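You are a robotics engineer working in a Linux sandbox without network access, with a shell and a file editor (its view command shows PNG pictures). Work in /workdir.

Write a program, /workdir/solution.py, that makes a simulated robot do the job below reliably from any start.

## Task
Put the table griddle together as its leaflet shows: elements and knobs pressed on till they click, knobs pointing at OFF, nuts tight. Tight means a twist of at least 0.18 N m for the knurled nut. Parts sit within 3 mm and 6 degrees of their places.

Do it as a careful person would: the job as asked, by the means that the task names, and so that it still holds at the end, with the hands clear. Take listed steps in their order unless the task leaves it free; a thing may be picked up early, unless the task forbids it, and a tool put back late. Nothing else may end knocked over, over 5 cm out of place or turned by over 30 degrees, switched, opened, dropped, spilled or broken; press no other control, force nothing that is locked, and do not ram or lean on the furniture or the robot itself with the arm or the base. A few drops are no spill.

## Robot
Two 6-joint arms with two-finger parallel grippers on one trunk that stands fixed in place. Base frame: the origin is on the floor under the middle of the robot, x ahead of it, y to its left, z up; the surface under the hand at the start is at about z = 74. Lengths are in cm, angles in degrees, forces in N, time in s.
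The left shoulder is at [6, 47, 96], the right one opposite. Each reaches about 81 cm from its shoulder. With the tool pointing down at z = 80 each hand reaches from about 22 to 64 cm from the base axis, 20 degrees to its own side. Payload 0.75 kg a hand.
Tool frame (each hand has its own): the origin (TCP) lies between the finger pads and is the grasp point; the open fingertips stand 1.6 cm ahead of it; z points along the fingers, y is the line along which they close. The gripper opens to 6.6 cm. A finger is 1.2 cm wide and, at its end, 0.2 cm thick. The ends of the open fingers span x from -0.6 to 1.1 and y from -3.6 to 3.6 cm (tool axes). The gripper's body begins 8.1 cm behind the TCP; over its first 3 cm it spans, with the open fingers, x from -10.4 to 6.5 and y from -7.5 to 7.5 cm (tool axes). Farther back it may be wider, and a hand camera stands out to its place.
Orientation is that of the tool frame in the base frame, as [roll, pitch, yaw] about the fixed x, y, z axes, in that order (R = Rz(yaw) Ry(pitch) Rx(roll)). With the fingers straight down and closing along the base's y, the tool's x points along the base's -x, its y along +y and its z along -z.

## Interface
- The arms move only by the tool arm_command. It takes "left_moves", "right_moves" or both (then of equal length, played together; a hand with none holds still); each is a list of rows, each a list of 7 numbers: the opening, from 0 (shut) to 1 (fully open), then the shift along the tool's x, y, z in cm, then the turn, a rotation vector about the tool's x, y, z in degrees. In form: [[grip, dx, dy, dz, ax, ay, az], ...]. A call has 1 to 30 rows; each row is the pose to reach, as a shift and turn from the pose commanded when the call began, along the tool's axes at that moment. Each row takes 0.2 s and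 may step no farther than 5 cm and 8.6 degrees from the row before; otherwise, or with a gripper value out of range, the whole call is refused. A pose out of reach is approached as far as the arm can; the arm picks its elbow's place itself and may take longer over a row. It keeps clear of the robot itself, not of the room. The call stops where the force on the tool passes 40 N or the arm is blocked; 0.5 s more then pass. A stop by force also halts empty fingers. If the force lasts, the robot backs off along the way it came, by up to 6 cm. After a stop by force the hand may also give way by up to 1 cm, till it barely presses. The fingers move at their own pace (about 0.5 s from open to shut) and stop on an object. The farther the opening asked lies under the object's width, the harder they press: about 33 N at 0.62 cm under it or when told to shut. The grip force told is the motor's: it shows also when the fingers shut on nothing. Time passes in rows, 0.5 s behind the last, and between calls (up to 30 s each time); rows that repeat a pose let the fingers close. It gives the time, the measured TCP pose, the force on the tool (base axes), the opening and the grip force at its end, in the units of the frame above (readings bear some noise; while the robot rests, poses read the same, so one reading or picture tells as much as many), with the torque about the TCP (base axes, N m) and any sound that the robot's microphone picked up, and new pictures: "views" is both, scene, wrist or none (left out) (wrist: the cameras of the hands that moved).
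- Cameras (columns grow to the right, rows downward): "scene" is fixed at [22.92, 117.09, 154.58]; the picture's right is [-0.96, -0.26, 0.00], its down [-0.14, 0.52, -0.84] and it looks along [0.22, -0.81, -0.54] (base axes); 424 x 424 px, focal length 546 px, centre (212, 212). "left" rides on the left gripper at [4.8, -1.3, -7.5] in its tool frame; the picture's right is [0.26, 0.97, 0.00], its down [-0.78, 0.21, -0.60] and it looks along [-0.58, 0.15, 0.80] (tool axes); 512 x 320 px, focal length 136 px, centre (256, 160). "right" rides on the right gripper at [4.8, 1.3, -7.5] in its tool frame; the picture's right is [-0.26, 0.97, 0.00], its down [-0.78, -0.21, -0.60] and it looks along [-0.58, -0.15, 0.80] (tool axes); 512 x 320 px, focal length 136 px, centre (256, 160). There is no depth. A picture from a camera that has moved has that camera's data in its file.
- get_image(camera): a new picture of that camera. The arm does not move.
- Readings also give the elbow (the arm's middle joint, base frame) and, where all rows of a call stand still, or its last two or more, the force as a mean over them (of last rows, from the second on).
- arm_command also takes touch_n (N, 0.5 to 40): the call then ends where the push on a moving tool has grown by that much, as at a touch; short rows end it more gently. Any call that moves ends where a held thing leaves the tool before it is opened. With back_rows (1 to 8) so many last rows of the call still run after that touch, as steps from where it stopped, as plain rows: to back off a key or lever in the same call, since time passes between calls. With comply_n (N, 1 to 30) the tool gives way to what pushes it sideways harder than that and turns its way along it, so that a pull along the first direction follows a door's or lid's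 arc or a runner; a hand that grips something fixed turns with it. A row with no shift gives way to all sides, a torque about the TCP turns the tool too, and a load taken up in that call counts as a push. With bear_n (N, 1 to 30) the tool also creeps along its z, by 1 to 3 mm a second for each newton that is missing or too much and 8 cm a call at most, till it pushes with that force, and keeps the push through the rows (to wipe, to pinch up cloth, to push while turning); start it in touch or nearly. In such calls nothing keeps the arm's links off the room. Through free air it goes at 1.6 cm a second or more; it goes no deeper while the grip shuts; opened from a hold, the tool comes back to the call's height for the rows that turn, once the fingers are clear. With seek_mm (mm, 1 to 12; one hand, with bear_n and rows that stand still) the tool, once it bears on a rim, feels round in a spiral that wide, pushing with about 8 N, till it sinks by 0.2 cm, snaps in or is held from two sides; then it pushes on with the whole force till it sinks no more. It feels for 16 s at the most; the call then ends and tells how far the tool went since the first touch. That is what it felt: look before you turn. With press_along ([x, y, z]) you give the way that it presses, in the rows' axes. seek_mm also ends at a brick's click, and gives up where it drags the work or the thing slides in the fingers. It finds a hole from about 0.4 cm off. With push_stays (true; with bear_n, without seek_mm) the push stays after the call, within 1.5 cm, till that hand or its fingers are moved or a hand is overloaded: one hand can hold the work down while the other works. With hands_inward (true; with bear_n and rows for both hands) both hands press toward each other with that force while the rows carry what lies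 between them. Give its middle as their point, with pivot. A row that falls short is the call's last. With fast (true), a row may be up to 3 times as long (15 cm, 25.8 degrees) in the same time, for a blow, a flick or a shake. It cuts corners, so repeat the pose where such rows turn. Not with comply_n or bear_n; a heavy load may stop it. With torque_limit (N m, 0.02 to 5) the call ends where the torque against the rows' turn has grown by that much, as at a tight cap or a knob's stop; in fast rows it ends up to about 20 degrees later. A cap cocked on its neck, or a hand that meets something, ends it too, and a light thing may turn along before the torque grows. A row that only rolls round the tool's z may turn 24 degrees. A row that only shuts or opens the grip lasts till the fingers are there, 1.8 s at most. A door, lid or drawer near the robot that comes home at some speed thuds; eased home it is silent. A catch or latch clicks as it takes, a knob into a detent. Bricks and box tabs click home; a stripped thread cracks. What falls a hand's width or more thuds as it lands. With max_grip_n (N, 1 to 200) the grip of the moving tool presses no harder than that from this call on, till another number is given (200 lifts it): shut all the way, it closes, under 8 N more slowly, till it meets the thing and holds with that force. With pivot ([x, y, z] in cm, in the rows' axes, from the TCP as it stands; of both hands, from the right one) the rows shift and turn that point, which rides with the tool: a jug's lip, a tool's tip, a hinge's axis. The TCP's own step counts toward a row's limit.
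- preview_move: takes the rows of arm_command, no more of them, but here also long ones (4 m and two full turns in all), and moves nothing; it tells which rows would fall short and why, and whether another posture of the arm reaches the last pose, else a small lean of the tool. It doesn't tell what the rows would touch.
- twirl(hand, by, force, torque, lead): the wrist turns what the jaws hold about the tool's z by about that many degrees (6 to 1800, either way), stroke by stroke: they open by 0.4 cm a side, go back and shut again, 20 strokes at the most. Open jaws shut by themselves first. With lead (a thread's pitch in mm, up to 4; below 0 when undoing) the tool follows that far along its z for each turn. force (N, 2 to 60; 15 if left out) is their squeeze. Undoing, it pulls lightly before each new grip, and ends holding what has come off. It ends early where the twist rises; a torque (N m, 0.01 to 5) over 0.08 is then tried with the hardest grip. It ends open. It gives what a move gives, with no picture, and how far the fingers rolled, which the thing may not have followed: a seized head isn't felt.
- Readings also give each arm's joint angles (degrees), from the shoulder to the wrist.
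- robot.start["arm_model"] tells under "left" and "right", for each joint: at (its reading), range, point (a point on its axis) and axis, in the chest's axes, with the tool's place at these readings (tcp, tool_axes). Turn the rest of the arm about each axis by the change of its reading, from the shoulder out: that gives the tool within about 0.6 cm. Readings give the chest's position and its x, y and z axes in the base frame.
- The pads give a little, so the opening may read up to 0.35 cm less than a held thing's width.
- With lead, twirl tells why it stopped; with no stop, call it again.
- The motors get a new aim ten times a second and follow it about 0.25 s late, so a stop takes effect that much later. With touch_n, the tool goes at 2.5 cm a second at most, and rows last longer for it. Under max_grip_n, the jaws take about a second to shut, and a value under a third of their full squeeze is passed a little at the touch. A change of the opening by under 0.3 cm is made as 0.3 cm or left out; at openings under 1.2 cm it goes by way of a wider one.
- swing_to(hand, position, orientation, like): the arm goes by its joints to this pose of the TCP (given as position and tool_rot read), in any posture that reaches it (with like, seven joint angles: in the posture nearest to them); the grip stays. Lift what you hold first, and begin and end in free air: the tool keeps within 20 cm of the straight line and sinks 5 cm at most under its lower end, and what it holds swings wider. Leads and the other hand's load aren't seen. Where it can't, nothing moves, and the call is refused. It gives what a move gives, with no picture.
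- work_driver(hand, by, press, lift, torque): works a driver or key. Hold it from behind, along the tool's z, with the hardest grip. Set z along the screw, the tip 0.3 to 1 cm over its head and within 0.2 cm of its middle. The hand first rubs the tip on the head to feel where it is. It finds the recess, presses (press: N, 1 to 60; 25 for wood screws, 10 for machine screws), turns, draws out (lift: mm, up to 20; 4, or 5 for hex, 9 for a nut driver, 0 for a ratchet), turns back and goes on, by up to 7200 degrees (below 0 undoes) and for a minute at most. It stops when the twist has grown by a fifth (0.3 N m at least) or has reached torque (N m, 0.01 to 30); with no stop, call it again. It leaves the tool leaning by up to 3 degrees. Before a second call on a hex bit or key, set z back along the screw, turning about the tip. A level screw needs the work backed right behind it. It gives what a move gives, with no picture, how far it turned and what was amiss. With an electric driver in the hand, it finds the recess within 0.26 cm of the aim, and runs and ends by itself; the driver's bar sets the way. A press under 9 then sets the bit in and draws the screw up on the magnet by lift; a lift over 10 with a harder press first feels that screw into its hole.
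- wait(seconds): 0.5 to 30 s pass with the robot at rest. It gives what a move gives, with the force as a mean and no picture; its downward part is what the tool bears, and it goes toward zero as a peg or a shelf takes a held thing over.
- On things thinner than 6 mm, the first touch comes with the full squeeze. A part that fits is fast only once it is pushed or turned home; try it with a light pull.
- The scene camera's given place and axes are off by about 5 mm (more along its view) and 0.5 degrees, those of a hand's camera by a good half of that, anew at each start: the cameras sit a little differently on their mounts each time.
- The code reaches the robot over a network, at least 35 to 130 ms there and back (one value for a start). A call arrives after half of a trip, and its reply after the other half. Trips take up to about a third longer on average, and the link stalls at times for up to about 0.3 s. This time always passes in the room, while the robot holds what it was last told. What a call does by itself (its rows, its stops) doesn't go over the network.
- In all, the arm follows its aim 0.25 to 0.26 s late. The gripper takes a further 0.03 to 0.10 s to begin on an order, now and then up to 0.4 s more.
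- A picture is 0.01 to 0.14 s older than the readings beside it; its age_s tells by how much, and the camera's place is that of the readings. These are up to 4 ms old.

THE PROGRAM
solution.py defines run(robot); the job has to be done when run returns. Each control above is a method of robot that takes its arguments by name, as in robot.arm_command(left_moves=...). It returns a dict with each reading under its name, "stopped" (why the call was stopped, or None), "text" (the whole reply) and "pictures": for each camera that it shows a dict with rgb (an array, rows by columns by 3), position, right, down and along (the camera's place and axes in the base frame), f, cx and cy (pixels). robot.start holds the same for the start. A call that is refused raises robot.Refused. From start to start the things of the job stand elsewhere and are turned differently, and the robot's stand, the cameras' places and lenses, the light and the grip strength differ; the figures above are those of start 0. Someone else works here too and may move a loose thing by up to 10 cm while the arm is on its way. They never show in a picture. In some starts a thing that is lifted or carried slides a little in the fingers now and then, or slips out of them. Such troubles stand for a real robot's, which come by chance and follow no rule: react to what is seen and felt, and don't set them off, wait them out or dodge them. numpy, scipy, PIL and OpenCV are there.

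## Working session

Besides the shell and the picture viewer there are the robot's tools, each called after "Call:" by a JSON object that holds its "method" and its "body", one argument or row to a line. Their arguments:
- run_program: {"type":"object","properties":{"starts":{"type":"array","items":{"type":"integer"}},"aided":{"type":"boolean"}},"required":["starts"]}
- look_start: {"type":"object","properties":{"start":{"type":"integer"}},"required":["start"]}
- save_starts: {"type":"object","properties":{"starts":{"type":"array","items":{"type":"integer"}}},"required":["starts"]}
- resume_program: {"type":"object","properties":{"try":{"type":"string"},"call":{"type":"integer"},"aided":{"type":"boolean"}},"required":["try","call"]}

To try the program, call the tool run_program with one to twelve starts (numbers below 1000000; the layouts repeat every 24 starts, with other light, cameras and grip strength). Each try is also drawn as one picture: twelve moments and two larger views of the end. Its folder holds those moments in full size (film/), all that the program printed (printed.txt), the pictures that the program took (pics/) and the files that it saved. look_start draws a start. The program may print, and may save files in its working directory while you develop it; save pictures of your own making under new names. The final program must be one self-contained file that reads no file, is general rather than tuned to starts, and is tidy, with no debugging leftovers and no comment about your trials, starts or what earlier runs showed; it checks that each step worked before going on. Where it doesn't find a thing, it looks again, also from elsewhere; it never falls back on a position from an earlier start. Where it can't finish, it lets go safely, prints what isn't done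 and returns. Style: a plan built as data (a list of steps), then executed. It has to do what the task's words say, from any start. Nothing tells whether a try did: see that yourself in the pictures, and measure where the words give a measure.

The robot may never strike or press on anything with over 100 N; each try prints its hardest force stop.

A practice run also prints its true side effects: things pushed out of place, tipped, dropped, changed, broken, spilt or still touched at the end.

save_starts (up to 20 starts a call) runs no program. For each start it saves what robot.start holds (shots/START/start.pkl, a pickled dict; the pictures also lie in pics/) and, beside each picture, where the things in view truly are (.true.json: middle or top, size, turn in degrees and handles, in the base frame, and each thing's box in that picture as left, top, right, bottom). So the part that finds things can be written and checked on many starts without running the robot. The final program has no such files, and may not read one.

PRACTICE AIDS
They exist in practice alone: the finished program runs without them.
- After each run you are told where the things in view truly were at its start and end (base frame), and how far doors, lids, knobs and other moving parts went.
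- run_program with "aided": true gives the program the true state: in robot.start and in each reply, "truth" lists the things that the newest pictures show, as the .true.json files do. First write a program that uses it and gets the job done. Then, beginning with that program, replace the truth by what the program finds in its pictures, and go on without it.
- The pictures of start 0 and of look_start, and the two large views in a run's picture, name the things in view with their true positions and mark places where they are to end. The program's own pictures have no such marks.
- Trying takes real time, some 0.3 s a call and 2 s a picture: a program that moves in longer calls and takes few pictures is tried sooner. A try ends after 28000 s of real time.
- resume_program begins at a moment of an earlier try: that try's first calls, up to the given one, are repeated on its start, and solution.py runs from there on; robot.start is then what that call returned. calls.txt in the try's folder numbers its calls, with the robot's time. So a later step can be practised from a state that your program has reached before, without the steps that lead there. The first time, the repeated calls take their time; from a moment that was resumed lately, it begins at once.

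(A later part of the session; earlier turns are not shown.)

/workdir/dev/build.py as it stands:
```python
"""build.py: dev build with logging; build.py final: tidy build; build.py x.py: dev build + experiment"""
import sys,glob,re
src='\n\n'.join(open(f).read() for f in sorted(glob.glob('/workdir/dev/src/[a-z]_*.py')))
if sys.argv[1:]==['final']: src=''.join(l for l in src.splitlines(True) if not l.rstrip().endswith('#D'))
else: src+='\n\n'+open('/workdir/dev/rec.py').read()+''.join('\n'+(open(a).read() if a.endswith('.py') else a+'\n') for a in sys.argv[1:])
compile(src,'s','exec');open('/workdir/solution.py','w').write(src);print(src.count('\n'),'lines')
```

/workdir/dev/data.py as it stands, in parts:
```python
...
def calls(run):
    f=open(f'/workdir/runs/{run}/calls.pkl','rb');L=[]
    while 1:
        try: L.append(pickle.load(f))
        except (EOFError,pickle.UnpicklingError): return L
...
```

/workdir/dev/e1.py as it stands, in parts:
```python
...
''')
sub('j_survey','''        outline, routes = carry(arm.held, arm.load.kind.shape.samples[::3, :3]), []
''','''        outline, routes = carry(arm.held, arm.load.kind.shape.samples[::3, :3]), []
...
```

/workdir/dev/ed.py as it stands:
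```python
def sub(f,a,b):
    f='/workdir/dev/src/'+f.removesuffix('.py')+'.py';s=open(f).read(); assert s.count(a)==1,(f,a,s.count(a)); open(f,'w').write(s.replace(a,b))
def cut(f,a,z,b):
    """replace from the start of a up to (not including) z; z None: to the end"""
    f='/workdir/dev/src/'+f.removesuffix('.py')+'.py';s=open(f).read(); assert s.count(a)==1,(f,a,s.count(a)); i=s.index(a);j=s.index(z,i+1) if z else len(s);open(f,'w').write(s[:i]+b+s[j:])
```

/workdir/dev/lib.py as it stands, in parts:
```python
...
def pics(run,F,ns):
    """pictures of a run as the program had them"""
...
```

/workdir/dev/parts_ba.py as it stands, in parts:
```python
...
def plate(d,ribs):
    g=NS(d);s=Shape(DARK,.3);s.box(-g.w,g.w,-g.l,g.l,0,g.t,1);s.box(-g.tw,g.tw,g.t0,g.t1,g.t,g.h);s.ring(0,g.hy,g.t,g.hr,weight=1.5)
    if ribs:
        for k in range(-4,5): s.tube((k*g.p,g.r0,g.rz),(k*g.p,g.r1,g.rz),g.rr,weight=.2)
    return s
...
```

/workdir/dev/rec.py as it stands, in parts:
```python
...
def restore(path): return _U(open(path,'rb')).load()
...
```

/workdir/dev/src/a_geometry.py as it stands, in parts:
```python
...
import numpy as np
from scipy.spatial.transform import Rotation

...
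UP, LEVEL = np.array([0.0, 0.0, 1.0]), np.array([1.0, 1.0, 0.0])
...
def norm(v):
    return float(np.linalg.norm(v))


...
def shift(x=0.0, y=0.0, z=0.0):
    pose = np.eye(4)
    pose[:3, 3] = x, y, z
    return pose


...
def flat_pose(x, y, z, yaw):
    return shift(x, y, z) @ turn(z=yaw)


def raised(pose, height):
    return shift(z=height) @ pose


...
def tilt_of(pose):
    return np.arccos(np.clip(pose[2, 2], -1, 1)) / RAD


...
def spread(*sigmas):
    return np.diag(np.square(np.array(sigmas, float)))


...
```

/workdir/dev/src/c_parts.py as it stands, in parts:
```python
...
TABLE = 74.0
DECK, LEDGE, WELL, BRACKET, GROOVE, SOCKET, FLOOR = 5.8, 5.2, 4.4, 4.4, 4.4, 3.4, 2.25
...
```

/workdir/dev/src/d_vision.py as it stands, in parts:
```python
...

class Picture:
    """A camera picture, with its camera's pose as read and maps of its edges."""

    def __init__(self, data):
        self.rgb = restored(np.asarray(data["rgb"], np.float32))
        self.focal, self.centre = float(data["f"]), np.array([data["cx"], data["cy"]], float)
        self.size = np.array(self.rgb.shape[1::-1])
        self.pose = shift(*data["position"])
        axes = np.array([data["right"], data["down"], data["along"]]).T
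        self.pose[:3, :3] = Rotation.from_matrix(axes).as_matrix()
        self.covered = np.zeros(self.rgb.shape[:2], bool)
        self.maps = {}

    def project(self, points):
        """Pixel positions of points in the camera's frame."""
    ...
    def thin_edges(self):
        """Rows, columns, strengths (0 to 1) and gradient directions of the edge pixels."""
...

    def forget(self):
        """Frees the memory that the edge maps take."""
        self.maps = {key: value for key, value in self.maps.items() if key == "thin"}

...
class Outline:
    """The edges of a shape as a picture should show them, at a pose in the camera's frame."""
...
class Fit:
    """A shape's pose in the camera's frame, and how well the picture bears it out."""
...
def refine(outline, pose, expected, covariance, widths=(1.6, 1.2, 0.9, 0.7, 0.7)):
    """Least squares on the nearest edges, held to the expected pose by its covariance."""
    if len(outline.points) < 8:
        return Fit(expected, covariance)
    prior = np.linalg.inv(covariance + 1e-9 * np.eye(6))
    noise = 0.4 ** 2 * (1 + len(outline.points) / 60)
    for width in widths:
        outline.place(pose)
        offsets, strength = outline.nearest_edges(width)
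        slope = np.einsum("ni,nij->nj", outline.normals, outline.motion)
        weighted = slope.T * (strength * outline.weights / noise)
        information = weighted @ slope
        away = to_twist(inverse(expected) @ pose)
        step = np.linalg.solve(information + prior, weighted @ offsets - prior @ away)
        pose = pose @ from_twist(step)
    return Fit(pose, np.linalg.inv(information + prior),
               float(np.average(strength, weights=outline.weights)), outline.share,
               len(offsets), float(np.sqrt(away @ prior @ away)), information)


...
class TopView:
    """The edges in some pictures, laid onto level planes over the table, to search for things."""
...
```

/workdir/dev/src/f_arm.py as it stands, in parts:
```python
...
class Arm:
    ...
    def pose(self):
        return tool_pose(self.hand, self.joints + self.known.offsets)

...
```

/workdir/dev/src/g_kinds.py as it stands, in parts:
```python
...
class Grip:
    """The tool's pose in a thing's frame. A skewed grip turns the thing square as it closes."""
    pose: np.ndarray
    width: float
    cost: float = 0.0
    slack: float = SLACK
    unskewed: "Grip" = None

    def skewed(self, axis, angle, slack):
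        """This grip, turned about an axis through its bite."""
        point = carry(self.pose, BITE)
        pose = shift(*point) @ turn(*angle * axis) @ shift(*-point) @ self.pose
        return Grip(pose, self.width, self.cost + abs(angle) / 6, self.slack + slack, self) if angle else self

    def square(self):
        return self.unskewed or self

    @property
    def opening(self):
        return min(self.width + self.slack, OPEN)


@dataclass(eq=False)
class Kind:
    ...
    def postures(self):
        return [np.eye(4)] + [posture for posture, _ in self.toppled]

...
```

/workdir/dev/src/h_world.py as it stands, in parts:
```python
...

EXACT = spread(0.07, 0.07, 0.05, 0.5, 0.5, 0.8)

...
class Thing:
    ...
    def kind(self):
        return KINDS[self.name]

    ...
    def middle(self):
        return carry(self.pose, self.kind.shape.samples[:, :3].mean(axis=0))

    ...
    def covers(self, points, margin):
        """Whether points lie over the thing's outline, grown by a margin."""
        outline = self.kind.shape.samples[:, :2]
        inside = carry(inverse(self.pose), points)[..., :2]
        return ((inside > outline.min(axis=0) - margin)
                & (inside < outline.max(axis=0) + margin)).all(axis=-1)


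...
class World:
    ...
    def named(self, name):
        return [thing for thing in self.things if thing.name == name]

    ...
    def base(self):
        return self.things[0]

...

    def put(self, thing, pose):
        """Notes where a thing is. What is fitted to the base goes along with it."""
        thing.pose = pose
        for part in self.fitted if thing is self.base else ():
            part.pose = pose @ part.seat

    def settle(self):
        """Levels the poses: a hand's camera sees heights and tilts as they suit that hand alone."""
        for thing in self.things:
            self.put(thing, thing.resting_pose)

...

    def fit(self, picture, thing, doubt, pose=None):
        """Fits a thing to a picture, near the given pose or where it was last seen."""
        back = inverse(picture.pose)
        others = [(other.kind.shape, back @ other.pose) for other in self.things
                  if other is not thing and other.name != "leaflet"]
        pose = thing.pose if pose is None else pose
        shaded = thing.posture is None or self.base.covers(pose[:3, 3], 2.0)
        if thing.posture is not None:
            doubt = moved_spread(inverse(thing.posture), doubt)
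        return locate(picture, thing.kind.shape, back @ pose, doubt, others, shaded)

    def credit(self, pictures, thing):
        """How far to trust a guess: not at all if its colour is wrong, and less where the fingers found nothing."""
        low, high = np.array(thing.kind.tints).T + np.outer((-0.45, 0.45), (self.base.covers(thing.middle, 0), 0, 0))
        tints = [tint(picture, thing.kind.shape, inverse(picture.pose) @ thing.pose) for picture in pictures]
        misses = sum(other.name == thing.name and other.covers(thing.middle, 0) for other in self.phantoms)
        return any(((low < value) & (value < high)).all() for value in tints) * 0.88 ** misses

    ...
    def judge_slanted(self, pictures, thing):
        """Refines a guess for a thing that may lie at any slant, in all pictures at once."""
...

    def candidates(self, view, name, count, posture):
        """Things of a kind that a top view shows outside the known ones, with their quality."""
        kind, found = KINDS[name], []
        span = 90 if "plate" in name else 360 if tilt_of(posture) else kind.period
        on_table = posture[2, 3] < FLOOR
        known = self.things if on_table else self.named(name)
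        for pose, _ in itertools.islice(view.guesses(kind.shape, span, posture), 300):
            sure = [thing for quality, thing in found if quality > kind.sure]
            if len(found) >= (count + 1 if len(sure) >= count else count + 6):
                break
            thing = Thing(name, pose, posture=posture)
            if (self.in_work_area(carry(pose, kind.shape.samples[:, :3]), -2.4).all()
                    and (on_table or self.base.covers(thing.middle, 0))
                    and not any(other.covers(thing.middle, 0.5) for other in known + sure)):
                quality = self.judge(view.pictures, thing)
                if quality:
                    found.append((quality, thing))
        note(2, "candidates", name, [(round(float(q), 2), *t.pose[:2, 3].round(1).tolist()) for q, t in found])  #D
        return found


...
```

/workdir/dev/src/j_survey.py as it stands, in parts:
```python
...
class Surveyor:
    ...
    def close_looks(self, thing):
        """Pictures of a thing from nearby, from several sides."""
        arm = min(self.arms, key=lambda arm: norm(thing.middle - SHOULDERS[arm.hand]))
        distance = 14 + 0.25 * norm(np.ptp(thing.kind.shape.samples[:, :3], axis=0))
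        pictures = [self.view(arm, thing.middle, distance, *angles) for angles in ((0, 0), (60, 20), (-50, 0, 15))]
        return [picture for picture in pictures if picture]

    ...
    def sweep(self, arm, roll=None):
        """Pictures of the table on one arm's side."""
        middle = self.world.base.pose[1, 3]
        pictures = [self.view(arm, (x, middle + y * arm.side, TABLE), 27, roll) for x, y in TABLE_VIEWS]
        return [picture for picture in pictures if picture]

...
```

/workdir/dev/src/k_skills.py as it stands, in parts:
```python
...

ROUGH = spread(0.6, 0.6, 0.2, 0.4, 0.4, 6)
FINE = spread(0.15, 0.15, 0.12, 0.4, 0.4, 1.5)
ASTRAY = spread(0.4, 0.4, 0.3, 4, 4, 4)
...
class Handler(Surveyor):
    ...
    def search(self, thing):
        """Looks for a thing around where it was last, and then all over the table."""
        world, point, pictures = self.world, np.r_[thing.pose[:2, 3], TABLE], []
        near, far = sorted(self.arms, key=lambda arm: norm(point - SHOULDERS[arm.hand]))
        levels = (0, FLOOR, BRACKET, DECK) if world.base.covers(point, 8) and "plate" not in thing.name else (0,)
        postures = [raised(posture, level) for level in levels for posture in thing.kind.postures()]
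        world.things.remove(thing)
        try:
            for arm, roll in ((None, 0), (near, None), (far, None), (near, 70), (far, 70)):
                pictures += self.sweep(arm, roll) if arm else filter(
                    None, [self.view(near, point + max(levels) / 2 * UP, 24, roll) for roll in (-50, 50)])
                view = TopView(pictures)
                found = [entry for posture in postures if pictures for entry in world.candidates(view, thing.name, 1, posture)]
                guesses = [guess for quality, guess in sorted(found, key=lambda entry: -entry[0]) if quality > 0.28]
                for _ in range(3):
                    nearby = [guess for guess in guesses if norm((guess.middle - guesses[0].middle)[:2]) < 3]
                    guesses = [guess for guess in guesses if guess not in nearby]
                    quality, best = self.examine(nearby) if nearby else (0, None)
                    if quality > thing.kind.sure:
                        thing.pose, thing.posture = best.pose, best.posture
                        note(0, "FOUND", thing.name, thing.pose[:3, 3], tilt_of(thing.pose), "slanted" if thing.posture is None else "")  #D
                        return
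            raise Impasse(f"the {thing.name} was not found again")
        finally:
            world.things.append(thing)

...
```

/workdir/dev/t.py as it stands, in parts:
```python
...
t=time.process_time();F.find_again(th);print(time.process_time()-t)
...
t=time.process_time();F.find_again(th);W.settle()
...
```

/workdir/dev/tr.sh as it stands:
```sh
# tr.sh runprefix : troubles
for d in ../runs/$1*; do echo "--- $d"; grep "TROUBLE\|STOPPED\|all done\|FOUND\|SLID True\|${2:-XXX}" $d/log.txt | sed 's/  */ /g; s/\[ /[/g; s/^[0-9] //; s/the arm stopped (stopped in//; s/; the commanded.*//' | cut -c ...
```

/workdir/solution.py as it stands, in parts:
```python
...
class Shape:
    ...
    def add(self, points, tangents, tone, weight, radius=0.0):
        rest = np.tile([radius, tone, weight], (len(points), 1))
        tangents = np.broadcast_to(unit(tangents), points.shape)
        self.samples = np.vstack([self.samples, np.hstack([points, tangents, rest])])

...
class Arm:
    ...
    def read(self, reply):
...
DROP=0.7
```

```bash
cd /workdir/dev; sed -n 1,16p src/a_geometry.py; cat > e.py <<'E'
from ed import *
sub('a_geometry','from scipy.spatial.transform','from scipy.spatial import cKDTree\nfrom scipy.spatial.transform')
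sub('d_vision','''        self.maps = {}

    def project''','''        self.maps, self.backdrop = {}, None

    def project''')
sub('d_vision','''    def forget(self):''','''    def set_backdrop(self, outlines):
        """From now on, edges that run along these outlines of known things hardly count."""
        self.backdrop = cKDTree(np.vstack([edge_features(outline.pixels, outline.normals) for outline in outlines]))
        rows, cols, strength, angle = self.thin_edges()
        known = self.accounts_for(np.c_[cols, rows] + 0.5, np.c_[np.cos(angle), np.sin(angle)])
        self.maps = {"thin": (rows, cols, strength * (1 - 0.7 * known), angle)}

    def accounts_for(self, pixels, normals):
        if self.backdrop is None:
            return np.zeros(len(pixels), bool)
        return np.isfinite(self.backdrop.query(edge_features(pixels, normals), distance_upper_bound=2.7)[0])

    def forget(self):''')
sub('d_vision','''class Picture:''','''def edge_features(pixels, normals):
    """Coordinates in which edges are close if they are at the same place and parallel."""
    x, y = normals.T
    return np.c_[pixels, 4 * (x * x - y * y), 8 * x * y]


class Picture:''')
sub('d_vision','''    return Fit(pose, np.linalg.inv(information + prior),
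               float(np.average(strength, weights=outline.weights)), outline.share,
               len(offsets)''','''    own = ~outline.picture.accounts_for(outline.pixels, outline.normals)
    quality = np.average(strength * own, weights=outline.weights * np.maximum(own, 0.08))
    return Fit(pose, np.linalg.inv(information + prior), float(quality), outline.share,
               len(offsets)''')
sub('h_world','''    def put(self, thing, pose):''','''    @property
    def plates(self):
        return [thing for thing in self.things if "plate" in thing.name]

    def put(self, thing, pose):''')
sub('h_world','''        shaded = thing.posture is None or self.base.covers(pose[:3, 3], 2.0)
''','''        shaded = thing.posture is None or self.base.covers(pose[:3, 3], 2.0) or self.on_plate(thing)
''')
sub('h_world','''    def fit(self, picture, thing, doubt, pose=None):''','''    def on_plate(self, thing):
        return any(plate is not thing and plate.covers(thing.middle, 0) for plate in self.plates)

    def fit(self, picture, thing, doubt, pose=None):''')
sub('h_world','''    def credit(self''','''    def mark_backdrop(self, pictures, sought):
        """Notes the edges of the base and the plates in pictures, lest they be taken for a thing sought."""
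        for picture in pictures:
            fits = [(thing, self.fit(picture, thing, ROUGH)) for thing in [self.base] + self.plates if thing is not sought]
            outlines = [Outline(picture, thing.kind.shape, fit.pose) for thing, fit in fits if fit.quality > 0.4]
            if outlines:
                picture.set_backdrop(outlines)
            picture.forget()
        return pictures

    def credit(self''')
sub('h_world','''        low, high = np.array(thing.kind.tints).T + np.outer((-0.45, 0.45), (self.base.covers(thing.middle, 0), 0, 0))
''','''        backing = 2 * self.on_plate(thing) or self.base.covers(thing.middle, 0)
        low, high = np.array(thing.kind.tints).T + np.outer((-0.45, 0.45), (backing, 0, 0))
''')
sub('h_world','''        known = self.things if on_table else self.named(name)
''','''        known = self.things if on_table else self.named(name)
        if fallen and kind.bulk < 2:
            known = [other for other in known if other not in self.plates]
''')
sub('h_world','def candidates(self, view, name, count, posture):','def candidates(self, view, name, count, posture, fallen=False):')
sub('h_world','''            thing = Thing(name, pose, posture=posture)
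''','''            thing = Thing(name, pose, posture=posture)
            if on_table and self.on_plate(thing):
                thing = Thing(name, raised(pose, 0.65), posture=raised(posture, 0.65))
''')
sub('h_world','''EXACT = spread''','''ROUGH = spread(0.6, 0.6, 0.2, 0.4, 0.4, 6)
EXACT = spread''')
sub('k_skills','''ROUGH = spread(0.6, 0.6, 0.2, 0.4, 0.4, 6)
''','')
sub('j_survey','''(-50, 0, 15))]
        return [picture for picture in pictures if picture]''','''(-50, 0, 15))]
        return self.world.mark_backdrop([picture for picture in pictures if picture], thing)''')
sub('k_skills','''                pictures += self.sweep(arm, roll) if arm else filter(
                    None, [self.view(near, point + max(levels) / 2 * UP, 24, roll) for roll in (-50, 50)])
                view = TopView(pictures)
                found = [entry for posture in postures if pictures for entry in world.candidates(view, thing.name, 1, posture)]
''','''                views = self.sweep(arm, roll) if arm else [
                    self.view(near, point + max(levels) / 2 * UP, 24, roll) for roll in (-50, 50)]
                pictures += world.mark_backdrop([picture for picture in views if picture], thing)
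                view = TopView(pictures)
                found = [entry for posture in postures if pictures
                         for entry in world.candidates(view, thing.name, 1, posture, True)]
''')
sub('k_skills','''                    if quality > thing.kind.sure:
''','''                    if quality > thing.kind.sure and not any(
                            norm(twin.middle - best.middle) < 1.2 for twin in world.named(thing.name)):
''')
E
python e.py; python build.py; cat > t3.py <<'E'
from lib import *
LOGLEVEL=0
def setup(run,n,name,xyz):
    L=calls(run);F=restore(f'/workdir/runs/{run}/state_1.pkl')[0];W=F.world;W.phantoms=[]
    last=[k for nm,k,r in L if nm=='data:fit' and r['n']<=n and 'others' in k][-1]
    assert last['name']==name,last['name']
    W.things=[Thing(a,b,posture=shift(z=b[2,3]-TABLE) if b[2,3]>75 else shift()) for a,b in last['others']];W.settle()
    return F,W,Thing(name,shift(*xyz),posture=None),last
for run,n,ns,name,xyz in (('037_start9',133,(144,146),'knob',(40,30,76)),('037_start2',1322,(1333,1335,1337),'flat plate',(51,14,83)),('037_start13',377,(388,390,392),'ceramic rest',(49.6,-16,81)),('037_start13',408,(419,421,423),'ceramic rest',(46,-19.7,82)),('037_start2',274,(285,287,289),'knob',(40,12,81)),('037_start13',1375,(1382,1384),'knurled nut',(43,19,80)),('036_start2',250,(263,265),'ceramic rest',(49,-14,80))):
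    F,W,th,last=setup(run,n,name,xyz);t=time.process_time()
    ns=[r['n'] for nm,k,r in calls(run) if nm=='get_image' and r['n']>n];ns=ns[3:5] if W.base.covers(np.array(xyz),1) else ns[:2]
    P=W.mark_backdrop(list(pics(run,F,ns).values()),th);view=TopView(P)
    found=[e for lv in ((0,FLOOR,BRACKET,DECK) if W.base.covers(np.array(xyz),8) and 'plate' not in name else (0,)) for p in th.kind.postures() for e in W.candidates(view,name,1,raised(p,lv),True)]
    print(run,n,ns,name,[(round(float(q),2),*t.middle.round(1).tolist(),t.lie) for q,t in sorted(found,key=lambda e:-e[0])[:4]],round(time.process_time()-t))
for run,n0,n,name,xyz in (('036_start9',262,273,'ceramic rest',(47.99,3.24,79.74)),('037_start9',274,285,'ceramic rest',(47.6,3.4,82))):
    F,W,th,last=setup(run,n0,name,xyz)
    P=W.mark_backdrop(list(pics(run,F,(n-4,n-2,n)).values()),th)
    for y in range(-90,90,45):
        th.pose=flat_pose(*xyz,y);print(run,round(W.judge_slanted(P,th),2),th.middle,round(tilt_of(th.pose)))
E
time python t3.py; python t.py 2>&1 | grep "FOUND\|Error"
```

```text
import heapq
import itertools
import re
from contextlib import suppress
from copy import deepcopy
from dataclasses import dataclass, field
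from functools import cache, lru_cache

import cv2
import numpy as np
from scipy.spatial.transform import Rotation

cv2.setNumThreads(1)

# --------------------------------------------------------------------------------------
# Geometry. Poses are 4x4 matrices, lengths are in cm and angles in degrees.
2922 lines
037_start9 133 [140, 142] knob [(0.43, 36.1, 23.5, 75.8, 0), (0.25, 37.6, 30.5, 75.8, 0), (0.18, 45.5, 30.1, 75.7, 0), (0.12, 74.0, 43.3, 75.1, 0)] 2
037_start2 1322 [1335, 1337] flat plate [(0.17, 53.5, 21.9, 74.6, 0), (0.16, 48.7, 21.1, 74.6, 0), (0.15, 47.6, 20.3, 74.6, 0), (0.14, 47.7, 23.9, 74.6, 0)] 2
037_start13 377 [390, 392] ceramic rest [(0.69, 53.1, -22.0, 74.6, 0), (0.65, 53.3, -22.0, 74.7, 1), (0.36, 42.5, -15.6, 76.8, 0), (0.35, 37.7, -12.5, 76.9, 1)] 5
037_start13 408 [421, 423] ceramic rest [(0.61, 52.0, -25.0, 74.7, 1), (0.53, 53.2, -22.0, 74.6, 0), (0.45, 46.4, -21.2, 74.6, 0), (0.37, 36.7, -18.4, 80.4, 0)] 7
037_start2 274 [281, 283] knob [(0.39, 35.5, 12.6, 75.1, 0), (0.35, 45.1, -14.5, 79.5, 0), (0.3, 44.3, -17.5, 77.4, 0), (0.29, 50.3, 1.4, 77.3, 0)] 4
037_start13 1375 [1382, 1384] knurled nut [(0.38, 43.0, 6.4, 80.5, 0), (0.36, 38.6, 13.8, 76.9, 0), (0.35, 41.5, 13.7, 79.6, 1), (0.34, 41.4, 14.3, 81.1, 1)] 5
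036_start2 250 [263, 265] ceramic rest [(0.76, 48.8, -16.5, 77.0, 1), (0.73, 48.8, -16.5, 76.7, 0), (0.71, 48.9, -16.5, 79.1, 1), (0.63, 48.3, -16.7, 80.4, 1)] 4
036_start9 0.76 [48.34  3.38 79.91] 8
036_start9 0.74 [48.11  3.37 80.2 ] 17
036_start9 0.49 [51.87  1.15 79.64] 16
036_start9 0.47 [49.5   3.79 80.12] 61
037_start9 0.51 [49.77  5.38 80.11] 52
037_start9 0.55 [48.29  3.48 81.83] 76
037_start9 0.5 [50.88  1.95 82.5 ] 19
037_start9 0.53 [49.43  5.66 81.06] 65
FOUND side handle [41.2  11.33 80.69] 42.03 slanted
FOUND at once ceramic rest [ 41.56 -10.84  76.5 ] 17.69
real	0m43.548s
user	0m40.967s
sys	0m2.508s
```

```bash
cd /workdir/dev; ls ../runs | tail -5; grep -c "mark_backdrop" src/*.py | grep -v ":0"; rm -rf src_bak4; cp -r src src_bak4; python build.py final && python - <<'E'
import ast,builtins,re
s=open('/workdir/solution.py').read();t=ast.parse(s)
defined=set(dir(builtins))
for n in ast.walk(t):
    if isinstance(n,(ast.FunctionDef,ast.ClassDef)): defined.add(n.name)
    if isinstance(n,ast.arg): defined.add(n.arg)
    if isinstance(n,ast.Name) and isinstance(n.ctx,ast.Store): defined.add(n.id)
    if isinstance(n,(ast.Import,ast.ImportFrom)): defined|={(a.asname or a.name) for a in n.names}
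    if isinstance(n,ast.ExceptHandler) and n.name: defined.add(n.name)
used={n.id for n in ast.walk(t) if isinstance(n,ast.Name) and isinstance(n.ctx,ast.Load)}|{n.attr for n in ast.walk(t) if isinstance(n,ast.Attribute)}
print('undefined',{n.id for n in ast.walk(t) if isinstance(n,ast.Name)}-defined)
print('unused',defined-used-set(dir(builtins)))
print('long',[(i+1,len(l)) for i,l in enumerate(s.split('\n')) if len(l)>120])
E
python build.py; grep -c "^DROP" ../solution.py
```

```text
036_start9
037_start10
037_start13
037_start2
037_start9
src/h_world.py:1
src/j_survey.py:1
src/k_skills.py:1
2787 lines
undefined set()
unused {'_', 'run'}
long [(1274, 121), (1473, 123), (2141, 124)]
2922 lines
0
```

Call:
{"method": "run_program", "body": {
  "starts": [74,76,77,78,79,80,81,83]
}}

```text
start 74: the program ran to its end; ended at 1809 s after 981 calls; force stops 1, the hardest at 40 N; side effects: none; picture: runs/038_start74/film.png
truly, at the start (base frame, cm): griddle base middle [53.0, -0.5, 77.5], turned -86.0 degrees; long splash guard middle [44.0, -37.9, 77.7], turned 1.0 degrees; grease cup middle [30.2, -17.5, 75.4], turned 128.0 degrees; ceramic rest middle [62.5, -24.4, 74.6], turned 140.0 degrees; ribbed plate middle [33.5, 25.6, 75.3], turned -84.0 degrees; lock pin middle [37.6, -22.6, 75.5], turned 143.0 degrees; side handle middle [32.1, 39.6, 74.7], turned -122.0 degrees; short splash guard middle [36.4, -41.3, 77.7], turned 1.0 degrees; ceramic rest middle [75.0, -30.2, 74.6], turned 141.0 degrees; flat plate middle [50.6, 27.8, 75.3], turned -86.0 degrees; lock pin middle [37.1, 7.8, 75.5], turned 47.0 degrees; side handle middle [46.5, 37.6, 74.7], turned -91.0 degrees; short splash guard middle [51.8, -41.0, 77.7], turned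 1.0 degrees; heating element middle [29.9, -27.4, 74.7], turned 0.0 degrees; knurled nut middle [57.8, 41.6, 74.6], turned 160.0 degrees; heating element middle [47.3, -29.2, 74.7], turned -98.0 degrees
truly, at the end (base frame, cm): griddle base middle [53.3, -2.4, 77.5], turned -74.0 degrees; long splash guard middle [61.9, 0.1, 81.5], turned -74.0 degrees; ribbed plate middle [53.4, 4.2, 80.5], turned -74.0 degrees; lock pin middle [62.2, -6.4, 79.7], turned 158.0 degrees; side handle middle [50.8, 13.5, 79.1], turned -74.0 degrees; short splash guard middle [51.5, 11.0, 81.5], turned -164.0 degrees; flat plate middle [56.9, -7.9, 80.5], turned -74.0 degrees; lock pin middle [58.7, 5.7, 79.7], turned 57.0 degrees; side handle middle [59.7, -17.2, 79.1], turned -74.0 degrees; short splash guard middle [58.9, -14.5, 81.5], turned 16.0 degrees; knurled nut middle [50.8, 13.6, 80.4], turned 52.0 degrees; control knob middle [43.4, 4.7, 81.2], turned -74.0 degrees; control knob middle [45.0, -0.9, 81.2], turned -74.0 degrees; control knob middle [46.6, -6.5, 81.2], turned -74.0 degrees; bun top middle [31.5, -48.6, 75.6], turned 90.0 degrees; bun base middle [31.5, -57.0, 75.2], turned 90.0 degrees
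Trying again: the arm stopped (stopped in row 4 (right hand): the force on the tool passed its limit at 40 N (the readings are from after the stop); the commanded pose is now the measured one)

start 76: the program ran to its end; ended at 1973 s after 1076 calls; force stops 1, the hardest at 40 N; side effects: none; picture: runs/038_start76/film.png
truly, at the start (base frame, cm): griddle base middle [51.2, 10.8, 77.5], turned -92.0 degrees; long splash guard middle [42.8, -27.4, 77.7], turned 2.0 degrees; grease cup middle [28.5, -7.8, 75.4], turned 161.0 degrees; ceramic rest middle [66.3, -23.8, 74.6], turned 3.0 degrees; ribbed plate middle [33.8, 37.5, 75.3], turned -85.0 degrees; lock pin middle [36.6, -9.3, 75.5], turned -134.0 degrees; side handle middle [31.5, 49.1, 74.7], turned -89.0 degrees; short splash guard middle [35.2, -30.9, 77.7], turned 2.0 degrees; ceramic rest middle [61.1, -17.6, 74.6], turned -120.0 degrees; flat plate middle [51.1, 37.0, 75.3], turned -95.0 degrees; lock pin middle [31.1, 12.1, 75.5], turned -84.0 degrees; side handle middle [43.2, 49.7, 74.7], turned -90.0 degrees; short splash guard middle [50.6, -30.3, 77.7], turned 2.0 degrees; heating element middle [32.8, -18.5, 74.7], turned -99.0 degrees; knurled nut middle [61.4, 47.4, 74.6], turned 16.0 degrees; heating element middle [50.6, -17.4, 74.7], turned -80.0 degrees
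truly, at the end (base frame, cm): griddle base middle [54.2, 1.5, 77.5], turned -79.0 degrees; long splash guard middle [63.6, 1.1, 82.3], turned 101.0 degrees; grease cup middle [48.9, -9.6, 79.8], turned 101.0 degrees; ribbed plate middle [54.9, 8.0, 80.5], turned -79.0 degrees; lock pin middle [62.7, -3.4, 79.7], turned -53.0 degrees; side handle middle [53.2, 17.6, 79.1], turned -79.0 degrees; short splash guard middle [53.7, 14.8, 81.5], turned -169.0 degrees; flat plate middle [57.2, -4.4, 80.5], turned -79.0 degrees; lock pin middle [60.4, 9.0, 79.7], turned -89.0 degrees; short splash guard middle [58.5, -11.1, 81.5], turned 11.0 degrees; knurled nut middle [53.2, 17.6, 80.4], turned -43.0 degrees; control knob middle [46.1, 3.7, 81.2], turned -79.0 degrees; control knob middle [47.1, -2.0, 81.2], turned -79.0 degrees; bun base middle [31.7, -48.0, 75.2], turned 77.0 degrees; bun top middle [33.5, -39.8, 75.6], turned 77.0 degrees; bun base middle [39.8, -49.7, 75.2], turned 148.0 degrees
Trying again: the short guard is not seen where it should be
Trying again: the arm stopped (stopped in row 4 (right hand): the force on the tool passed its limit at 40 N (the readings are from after the stop); the commanded pose is now the measured one)

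start 77: the program ran to its end; ended at 1667 s after 898 calls; force stops 0; side effects: none; picture: runs/038_start77/film.png
truly, at the start (base frame, cm): griddle base middle [49.6, -10.2, 77.5], turned -90.0 degrees; long splash guard middle [40.6, -46.3, 77.7], turned -1.0 degrees; grease cup middle [34.9, -27.1, 75.4], turned -83.0 degrees; ceramic rest middle [62.2, -37.5, 74.6], turned -158.0 degrees; ribbed plate middle [33.8, 17.0, 75.3], turned -91.0 degrees; lock pin middle [41.6, -37.1, 75.5], turned -62.0 degrees; side handle middle [33.0, 26.7, 74.7], turned -89.0 degrees; short splash guard middle [32.9, -49.4, 77.7], turned -1.0 degrees; ceramic rest middle [71.0, -45.1, 74.6], turned 46.0 degrees; flat plate middle [49.7, 19.1, 75.3], turned -82.0 degrees; lock pin middle [33.4, -8.3, 75.5], turned 39.0 degrees; side handle middle [68.5, 18.8, 74.7], turned 0.0 degrees; short splash guard middle [48.3, -49.6, 77.7], turned -1.0 degrees; heating element middle [32.2, -37.5, 74.7], turned 10.0 degrees; knurled nut middle [43.4, 29.5, 74.6], turned -87.0 degrees; heating element middle [50.0, -34.5, 74.7], turned -91.0 degrees
truly, at the end (base frame, cm): griddle base middle [48.8, -10.4, 77.5], turned -90.0 degrees; long splash guard middle [58.1, -10.4, 81.5], turned 90.0 degrees; grease cup middle [41.6, -20.3, 79.8], turned -90.0 degrees; ribbed plate middle [50.9, -4.1, 80.5], turned -90.0 degrees; lock pin middle [56.4, -4.2, 79.7], turned -29.0 degrees; side handle middle [51.1, 5.6, 79.1], turned -89.0 degrees; short splash guard middle [50.9, 2.9, 81.5], turned 180.0 degrees; flat plate middle [50.8, -16.7, 80.5], turned -90.0 degrees; lock pin middle [56.3, -16.7, 79.7], turned 9.0 degrees; short splash guard middle [50.9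, -23.6, 81.5], turned 0.0 degrees; knurled nut middle [51.0, 5.6, 80.4], turned -139.0 degrees; control knob middle [41.4, -0.9, 81.2], turned -91.0 degrees; control knob middle [41.3, -6.6, 81.2], turned -91.0 degrees; control knob middle [41.3, -12.4, 81.2], turned -90.0 degrees; bun top middle [31.5, -58.6, 75.6], turned 90.0 degrees; guard rack middle [40.5, -47.8, 75.1], turned -91.0 degrees

start 78: the program ran to its end; ended at 1769 s after 948 calls; force stops 0; side effects: none; picture: runs/038_start78/film.png
truly, at the start (base frame, cm): griddle base middle [51.9, -1.6, 77.5], turned -94.0 degrees; long splash guard middle [50.9, -35.7, 77.7], turned -4.0 degrees; grease cup middle [30.6, -37.3, 75.4], turned 72.0 degrees; ceramic rest middle [57.4, -24.1, 74.6], turned 161.0 degrees; ribbed plate middle [32.7, 26.4, 75.3], turned -96.0 degrees; lock pin middle [36.0, -7.6, 75.5], turned 25.0 degrees; side handle middle [30.7, 40.0, 74.7], turned -49.0 degrees; short splash guard middle [43.0, -38.3, 77.7], turned -4.0 degrees; ceramic rest middle [58.1, -28.7, 74.6], turned 2.0 degrees; flat plate middle [50.4, 27.9, 75.3], turned -88.0 degrees; lock pin middle [36.7, -3.7, 75.5], turned -14.0 degrees; side handle middle [49.7, 39.3, 74.7], turned -102.0 degrees; short splash guard middle [58.4, -39.5, 77.7], turned -4.0 degrees; heating element middle [30.6, -20.7, 74.7], turned -137.0 degrees; knurled nut middle [72.3, 28.3, 74.6], turned -12.0 degrees; heating element middle [45.8, -26.5, 74.7], turned -90.0 degrees
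truly, at the end (base frame, cm): griddle base middle [50.9, -2.4, 77.5], turned -83.0 degrees; long splash guard middle [60.1, -1.3, 81.5], turned -83.0 degrees; grease cup middle [45.1, -13.2, 79.8], turned 97.0 degrees; ribbed plate middle [52.0, 4.1, 80.5], turned -83.0 degrees; lock pin middle [59.1, -7.8, 79.7], turned 71.0 degrees; short splash guard middle [51.1, 11.0, 81.5], turned 7.0 degrees; flat plate middle [53.7, -8.4, 80.5], turned -83.0 degrees; lock pin middle [57.5, 4.7, 79.7], turned -73.0 degrees; side handle middle [55.0, -18.1, 79.1], turned -83.0 degrees; short splash guard middle [54.6, -15.2, 81.5], turned 7.0 degrees; knurled nut middle [55.0, -18.0, 80.4], turned -27.0 degrees; control knob middle [42.9, 0.3, 81.2], turned -82.0 degrees; control knob middle [42.2, 6.0, 81.2], turned -83.0 degrees; control knob middle [43.7, -5.5, 81.2], turned -82.0 degrees; bun top middle [31.6, -48.6, 75.6], turned 90.0 degrees; bun top middle [39.9, -48.6, 75.6], turned 140.0 degrees

start 79: the program ran to its end; ended at 2158 s after 1125 calls; force stops 1, the hardest at 40 N; side effects: none; picture: runs/038_start79/film.png
truly, at the start (base frame, cm): griddle base middle [54.6, 4.8, 77.5], turned -90.0 degrees; long splash guard middle [52.2, -31.3, 77.7], turned 1.0 degrees; grease cup middle [37.6, -10.7, 75.4], turned -47.0 degrees; ceramic rest middle [68.4, -23.9, 74.6], turned -74.0 degrees; ribbed plate middle [35.3, 30.7, 75.3], turned -89.0 degrees; lock pin middle [68.3, -13.6, 75.5], turned -13.0 degrees; side handle middle [36.4, 41.7, 74.7], turned -77.0 degrees; short splash guard middle [44.5, -34.6, 77.7], turned 1.0 degrees; ceramic rest middle [61.4, -20.4, 74.6], turned -15.0 degrees; flat plate middle [52.6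, 31.2, 75.3], turned -83.0 degrees; lock pin middle [40.7, -4.0, 75.5], turned 151.0 degrees; side handle middle [51.1, 44.6, 74.7], turned -142.0 degrees; short splash guard middle [59.9, -34.4, 77.7], turned 1.0 degrees; heating element middle [39.0, -22.7, 74.7], turned -85.0 degrees; knurled nut middle [62.8, 45.4, 74.6], turned 126.0 degrees; heating element middle [50.5, -21.4, 74.7], turned -90.0 degrees
truly, at the end (base frame, cm): griddle base middle [54.5, 2.9, 77.5], turned -80.0 degrees; long splash guard middle [63.3, 4.4, 81.5], turned 100.0 degrees; grease cup middle [49.2, -8.2, 79.8], turned 100.0 degrees; ribbed plate middle [55.3, 9.4, 80.5], turned -80.0 degrees; lock pin middle [63.0, -2.1, 79.7], turned 109.0 degrees; short splash guard middle [54.1, 16.3, 81.5], turned -170.0 degrees; flat plate middle [57.5, -3.0, 80.5], turned -80.0 degrees; lock pin middle [60.7, 10.3, 79.7], turned -125.0 degrees; side handle middle [59.3, -12.5, 79.1], turned 100.0 degrees; short splash guard middle [58.8, -9.9, 81.5], turned 10.0 degrees; knurled nut middle [59.3, -12.5, 80.4], turned 142.0 degrees; control knob middle [47.4, -0.5, 81.2], turned -79.0 degrees; control knob middle [45.4, 10.9, 81.2], turned -79.0 degrees; control knob middle [46.4, 5.2, 81.2], turned -80.0 degrees; bun top middle [36.5, -43.6, 75.6], turned 90.0 degrees; bun base middle [36.5, -52.0, 75.2], turned 90.0 degrees
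Trying again: the knob is not seen where it should be
Trying again: the arm stopped (stopped in row 15 (right hand): the held thing left the tool; the commanded pose is now the measured one)
Trying again: the arm stopped (stopped in row 6 (left hand): the held thing left the tool; the commanded pose is now the measured one)
Trying again: the arm stopped (stopped in row 5 (left hand): the force on the tool passed its limit at 40 N (the readings are from after the stop); the commanded pose is now the measured one)

start 80: the program ran to its end; ended at 918 s after 545 calls; force stops 0; side effects: tg pin block was pushed out of place; picture: runs/038_start80/film.png
truly, at the start (base frame, cm): griddle base middle [56.9, -6.4, 77.5], turned -98.0 degrees; long splash guard middle [52.6, -41.2, 77.7], turned 1.0 degrees; grease cup middle [35.5, -21.7, 75.4], turned -104.0 degrees; ceramic rest middle [75.1, -39.2, 74.6], turned -40.0 degrees; ribbed plate middle [39.2, 21.9, 75.3], turned -99.0 degrees; lock pin middle [36.0, -6.6, 75.5], turned -161.0 degrees; side handle middle [35.7, 34.6, 74.7], turned -103.0 degrees; short splash guard middle [45.0, -44.6, 77.7], turned 1.0 degrees; ceramic rest middle [67.8, -32.9, 74.6], turned 19.0 degrees; flat plate middle [55.2, 21.1, 75.3], turned -99.0 degrees; lock pin middle [41.4, -20.4, 75.5], turned -35.0 degrees; side handle middle [52.8, 34.7, 74.7], turned -80.0 degrees; short splash guard middle [60.3, -44.2, 77.7], turned 1.0 degrees; heating element middle [38.0, -31.7, 74.7], turned 85.0 degrees; knurled nut middle [66.2, 23.2, 74.6], turned 63.0 degrees; heating element middle [51.7, -32.3, 74.7], turned -79.0 degrees
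truly, at the end (base frame, cm): griddle base middle [39.5, -7.7, 77.5], turned -91.0 degrees; long splash guard middle [52.6, -41.2, 77.7], turned 1.0 degrees; grease cup middle [32.5, -41.8, 75.4], turned -76.0 degrees; ribbed plate middle [41.6, -1.3, 80.5], turned -90.0 degrees; lock pin middle [59.1, -35.7, 75.5], turned -166.0 degrees; side handle middle [35.7, 34.6, 74.7], turned -103.0 degrees; short splash guard middle [45.0, -44.6, 77.7], turned 1.0 degrees; flat plate middle [41.4, -14.1, 80.5], turned -90.0 degrees; lock pin middle [30.3, -27.1, 75.5], turned -5.0 degrees; side handle middle [52.8, 34.7, 74.7], turned -80.0 degrees; short splash guard middle [60.3, -44.2, 77.7], turned 1.0 degrees; knurled nut middle [66.2, 23.2, 74.6], turned 63.0 degrees; knurled nut middle [72.6, 28.6, 74.6], turned -33.0 degrees; control knob middle [32.8, 12.4, 75.2], turned -126.0 degrees; control knob middle [66.5, 29.0, 75.2], turned -130.0 degrees; control knob middle [61.3, 32.8, 75.2], turned -55.0 degrees
Trying again: the knob is not seen where it should be
Trying again: the flat plate does not sit right
Stopped, because the flat plate was not found again. Not done: fit a flat plate; fit a lock pin; fit a lock pin; fit a side handle; fit a side handle; fit a knurled nut; fit a knurled nut; fit a short guard; fit a short guard; fit a long guard; fit a grease cup; fit a knob; fit a knob; fit a knob; push the base back; put the pin block back

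start 81: the program ran to its end; ended at 1831 s after 972 calls; force stops 1, the hardest at 40 N; side effects: none; picture: runs/038_start81/film.png
truly, at the start (base frame, cm): griddle base middle [53.2, -0.4, 77.5], turned -90.0 degrees; long splash guard middle [43.9, -35.4, 77.7], turned 0.0 degrees; grease cup middle [35.4, -15.8, 75.4], turned -27.0 degrees; ceramic rest middle [26.8, -37.4, 74.6], turned 79.0 degrees; ribbed plate middle [33.0, 25.5, 75.3], turned -90.0 degrees; lock pin middle [39.6, 7.5, 75.5], turned 43.0 degrees; side handle middle [30.9, 37.5, 74.7], turned -61.0 degrees; short splash guard middle [36.2, -38.6, 77.7], turned 0.0 degrees; ceramic rest middle [68.5, -27.9, 74.6], turned 28.0 degrees; flat plate middle [50.3, 25.1, 75.3], turned -88.0 degrees; lock pin middle [34.8, 2.4, 75.5], turned 168.0 degrees; side handle middle [47.0, 38.5, 74.7], turned -18.0 degrees; short splash guard middle [51.6, -38.6, 77.7], turned 0.0 degrees; heating element middle [32.7, -26.4, 74.7], turned -90.0 degrees; heating element middle [45.1, -27.2, 74.7], turned 90.0 degrees; knurled nut middle [70.5, 25.5, 74.6], turned -47.0 degrees
truly, at the end (base frame, cm): griddle base middle [51.6, -0.9, 77.5], turned -85.0 degrees; long splash guard middle [60.8, -0.1, 81.5], turned -85.0 degrees; grease cup middle [45.4, -11.4, 79.8], turned 95.0 degrees; ribbed plate middle [53.0, 5.5, 80.5], turned -85.0 degrees; lock pin middle [58.5, 6.0, 79.7], turned -21.0 degrees; side handle middle [52.1, 15.3, 79.1], turned -85.0 degrees; short splash guard middle [52.4, 12.5, 81.5], turned -175.0 degrees; flat plate middle [54.2, -7.0, 80.5], turned -85.0 degrees; lock pin middle [59.7, -6.6, 79.7], turned 57.0 degrees; side handle middle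 [55.1, -16.7, 79.1], turned -84.0 degrees; short splash guard middle [54.8, -13.9, 81.5], turned 5.0 degrees; knurled nut middle [52.2, 15.2, 80.4], turned 1.0 degrees; knurled nut middle [55.1, -16.7, 80.4], turned -134.0 degrees; control knob middle [44.3, -3.7, 81.2], turned -85.0 degrees; control knob middle [43.2, 7.9, 81.2], turned -84.0 degrees; control knob middle [43.8, 2.1, 81.2], turned -85.0 degrees
Trying again: the grease cup is not seen where it should be
Trying again: the grease cup does not sit right
Trying again: the arm stopped (stopped in row 4 (right hand): the force on the tool passed its limit at 40 N (the readings are from after the stop); the commanded pose is now the measured one)

start 83: the program ran to its end; ended at 1976 s after 1050 calls; force stops 0; side effects: none; picture: runs/038_start83/film.png
truly, at the start (base frame, cm): griddle base middle [58.3, 5.9, 77.5], turned -89.0 degrees; long splash guard middle [50.4, -30.8, 77.7], turned 0.0 degrees; grease cup middle [31.9, -16.7, 75.4], turned 168.0 degrees; ceramic rest middle [32.4, -32.6, 74.6], turned -104.0 degrees; ribbed plate middle [36.4, 30.3, 75.3], turned -93.0 degrees; lock pin middle [39.2, 0.4, 75.5], turned 67.0 degrees; side handle middle [37.3, 43.7, 74.7], turned -109.0 degrees; short splash guard middle [42.7, -34.0, 77.7], turned 0.0 degrees; ceramic rest middle [44.1, -1.8, 74.6], turned -73.0 degrees; flat plate middle [55.4, 32.0, 75.3], turned -90.0 degrees; lock pin middle [40.5, 18.1, 75.5], turned -42.0 degrees; side handle middle [54.0, 45.3, 74.7], turned -86.0 degrees; short splash guard middle [58.1, -34.0, 77.7], turned 0.0 degrees; heating element middle [42.7, -19.9, 74.7], turned 63.0 degrees; knurled nut middle [74.2, 42.6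, 74.6], turned -118.0 degrees; heating element middle [60.7, -20.1, 74.7], turned -53.0 degrees
truly, at the end (base frame, cm): griddle base middle [59.3, 0.0, 77.5], turned -78.0 degrees; long splash guard middle [68.3, 1.9, 81.5], turned 102.0 degrees; grease cup middle [54.4, -11.2, 79.8], turned 102.0 degrees; ribbed plate middle [59.8, 6.5, 80.5], turned -78.0 degrees; lock pin middle [65.2, 7.7, 79.7], turned 76.0 degrees; side handle middle [57.9, 16.1, 79.1], turned -77.0 degrees; short splash guard middle [58.4, 13.3, 81.5], turned -168.0 degrees; flat plate middle [62.5, -5.7, 80.5], turned -78.0 degrees; lock pin middle [67.9, -4.6, 79.7], turned -14.0 degrees; side handle middle [64.7, -15.2, 79.1], turned 103.0 degrees; short splash guard middle [64.1, -12.6, 81.5], turned 12.0 degrees; knurled nut middle [64.7, -15.2, 80.4], turned 144.0 degrees; control knob middle [52.3, -3.7, 81.2], turned -78.0 degrees; control knob middle [49.8, 7.6, 81.2], turned -77.0 degrees; control knob middle [51.1, 2.0, 81.2], turned -78.0 degrees; bun base middle [36.5, -52.0, 75.2], turned 90.0 degrees
```

```bash
cd /workdir/dev; W=130 sh tr.sh 038 'TIP'
```

```text
--- ../runs/038_start74
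[906 1676s] TROUBLE  row 4 (right hand): the force on the tool passed its limit at 40 N (the readings are from after the stop)
[980 1804s] == all done, cpu 97.46
--- ../runs/038_start76
[796 1414s] TROUBLE the short guard is not seen where it should be
[806 1443s] FOUND rack [53.79 -37.33 74.26] 0.13 
[814 1461s] SLID True 0.7 0.85 3.49 [1.56 0.01 0.58 0.1 -2.29 0.04]
[1002 1851s] TROUBLE  row 4 (right hand): the force on the tool passed its limit at 40 N (the readings are from after the stop)
[1075 1969s] == all done, cpu 128.88
--- ../runs/038_start77
[897 1663s] == all done, cpu 96.0
--- ../runs/038_start78
[947 1764s] == all done, cpu 104.83
--- ../runs/038_start79
[127 214s] TROUBLE the knob is not seen where it should be
[137 237s] FOUND knob [35.11 10.57 73.94] 0.03 
[376 649s] TROUBLE  row 15 (right hand): the held thing left the tool
[397 690s] FOUND heating element [51.16 -7.44 79.86] 0.7 slanted
[567 1020s] TROUBLE  row 6 (left hand): the held thing left the tool
[582 1044s] FOUND side handle [36.95 41.45 74.03] 0.03 
[985 1891s] TROUBLE  row 5 (left hand): the force on the tool passed its limit at 40 N (the readings are from after the stop)
[1011 1932s] FOUND knob [68.58 43.63 73.9 ] 0.05 
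[1124 2153s] == all done, cpu 136.4
--- ../runs/038_start80
[160 258s] TROUBLE the knob is not seen where it should be
[170 277s] FOUND knob [44.67 3.64 73.97] 0.03 
[446 758s] TROUBLE the flat plate does not sit right
[544 911s] STOPPED the flat plate was not found again
--- ../runs/038_start81
[74 127s] TROUBLE the grease cup is not seen where it should be
[84 146s] FOUND grease cup [27.07 -17.1 73.86] 0.13 
[791 1516s] TROUBLE the grease cup does not sit right
[797 1528s] FOUND at once grease cup [34.78 -16.72 79.04] 15.61
[945 1785s] TROUBLE  row 4 (right hand): the force on the tool passed its limit at 40 N (the readings are from after the stop)
[971 1827s] == all done, cpu 105.62
--- ../runs/038_start83
[1049 1972s] == all done, cpu 114.57
```

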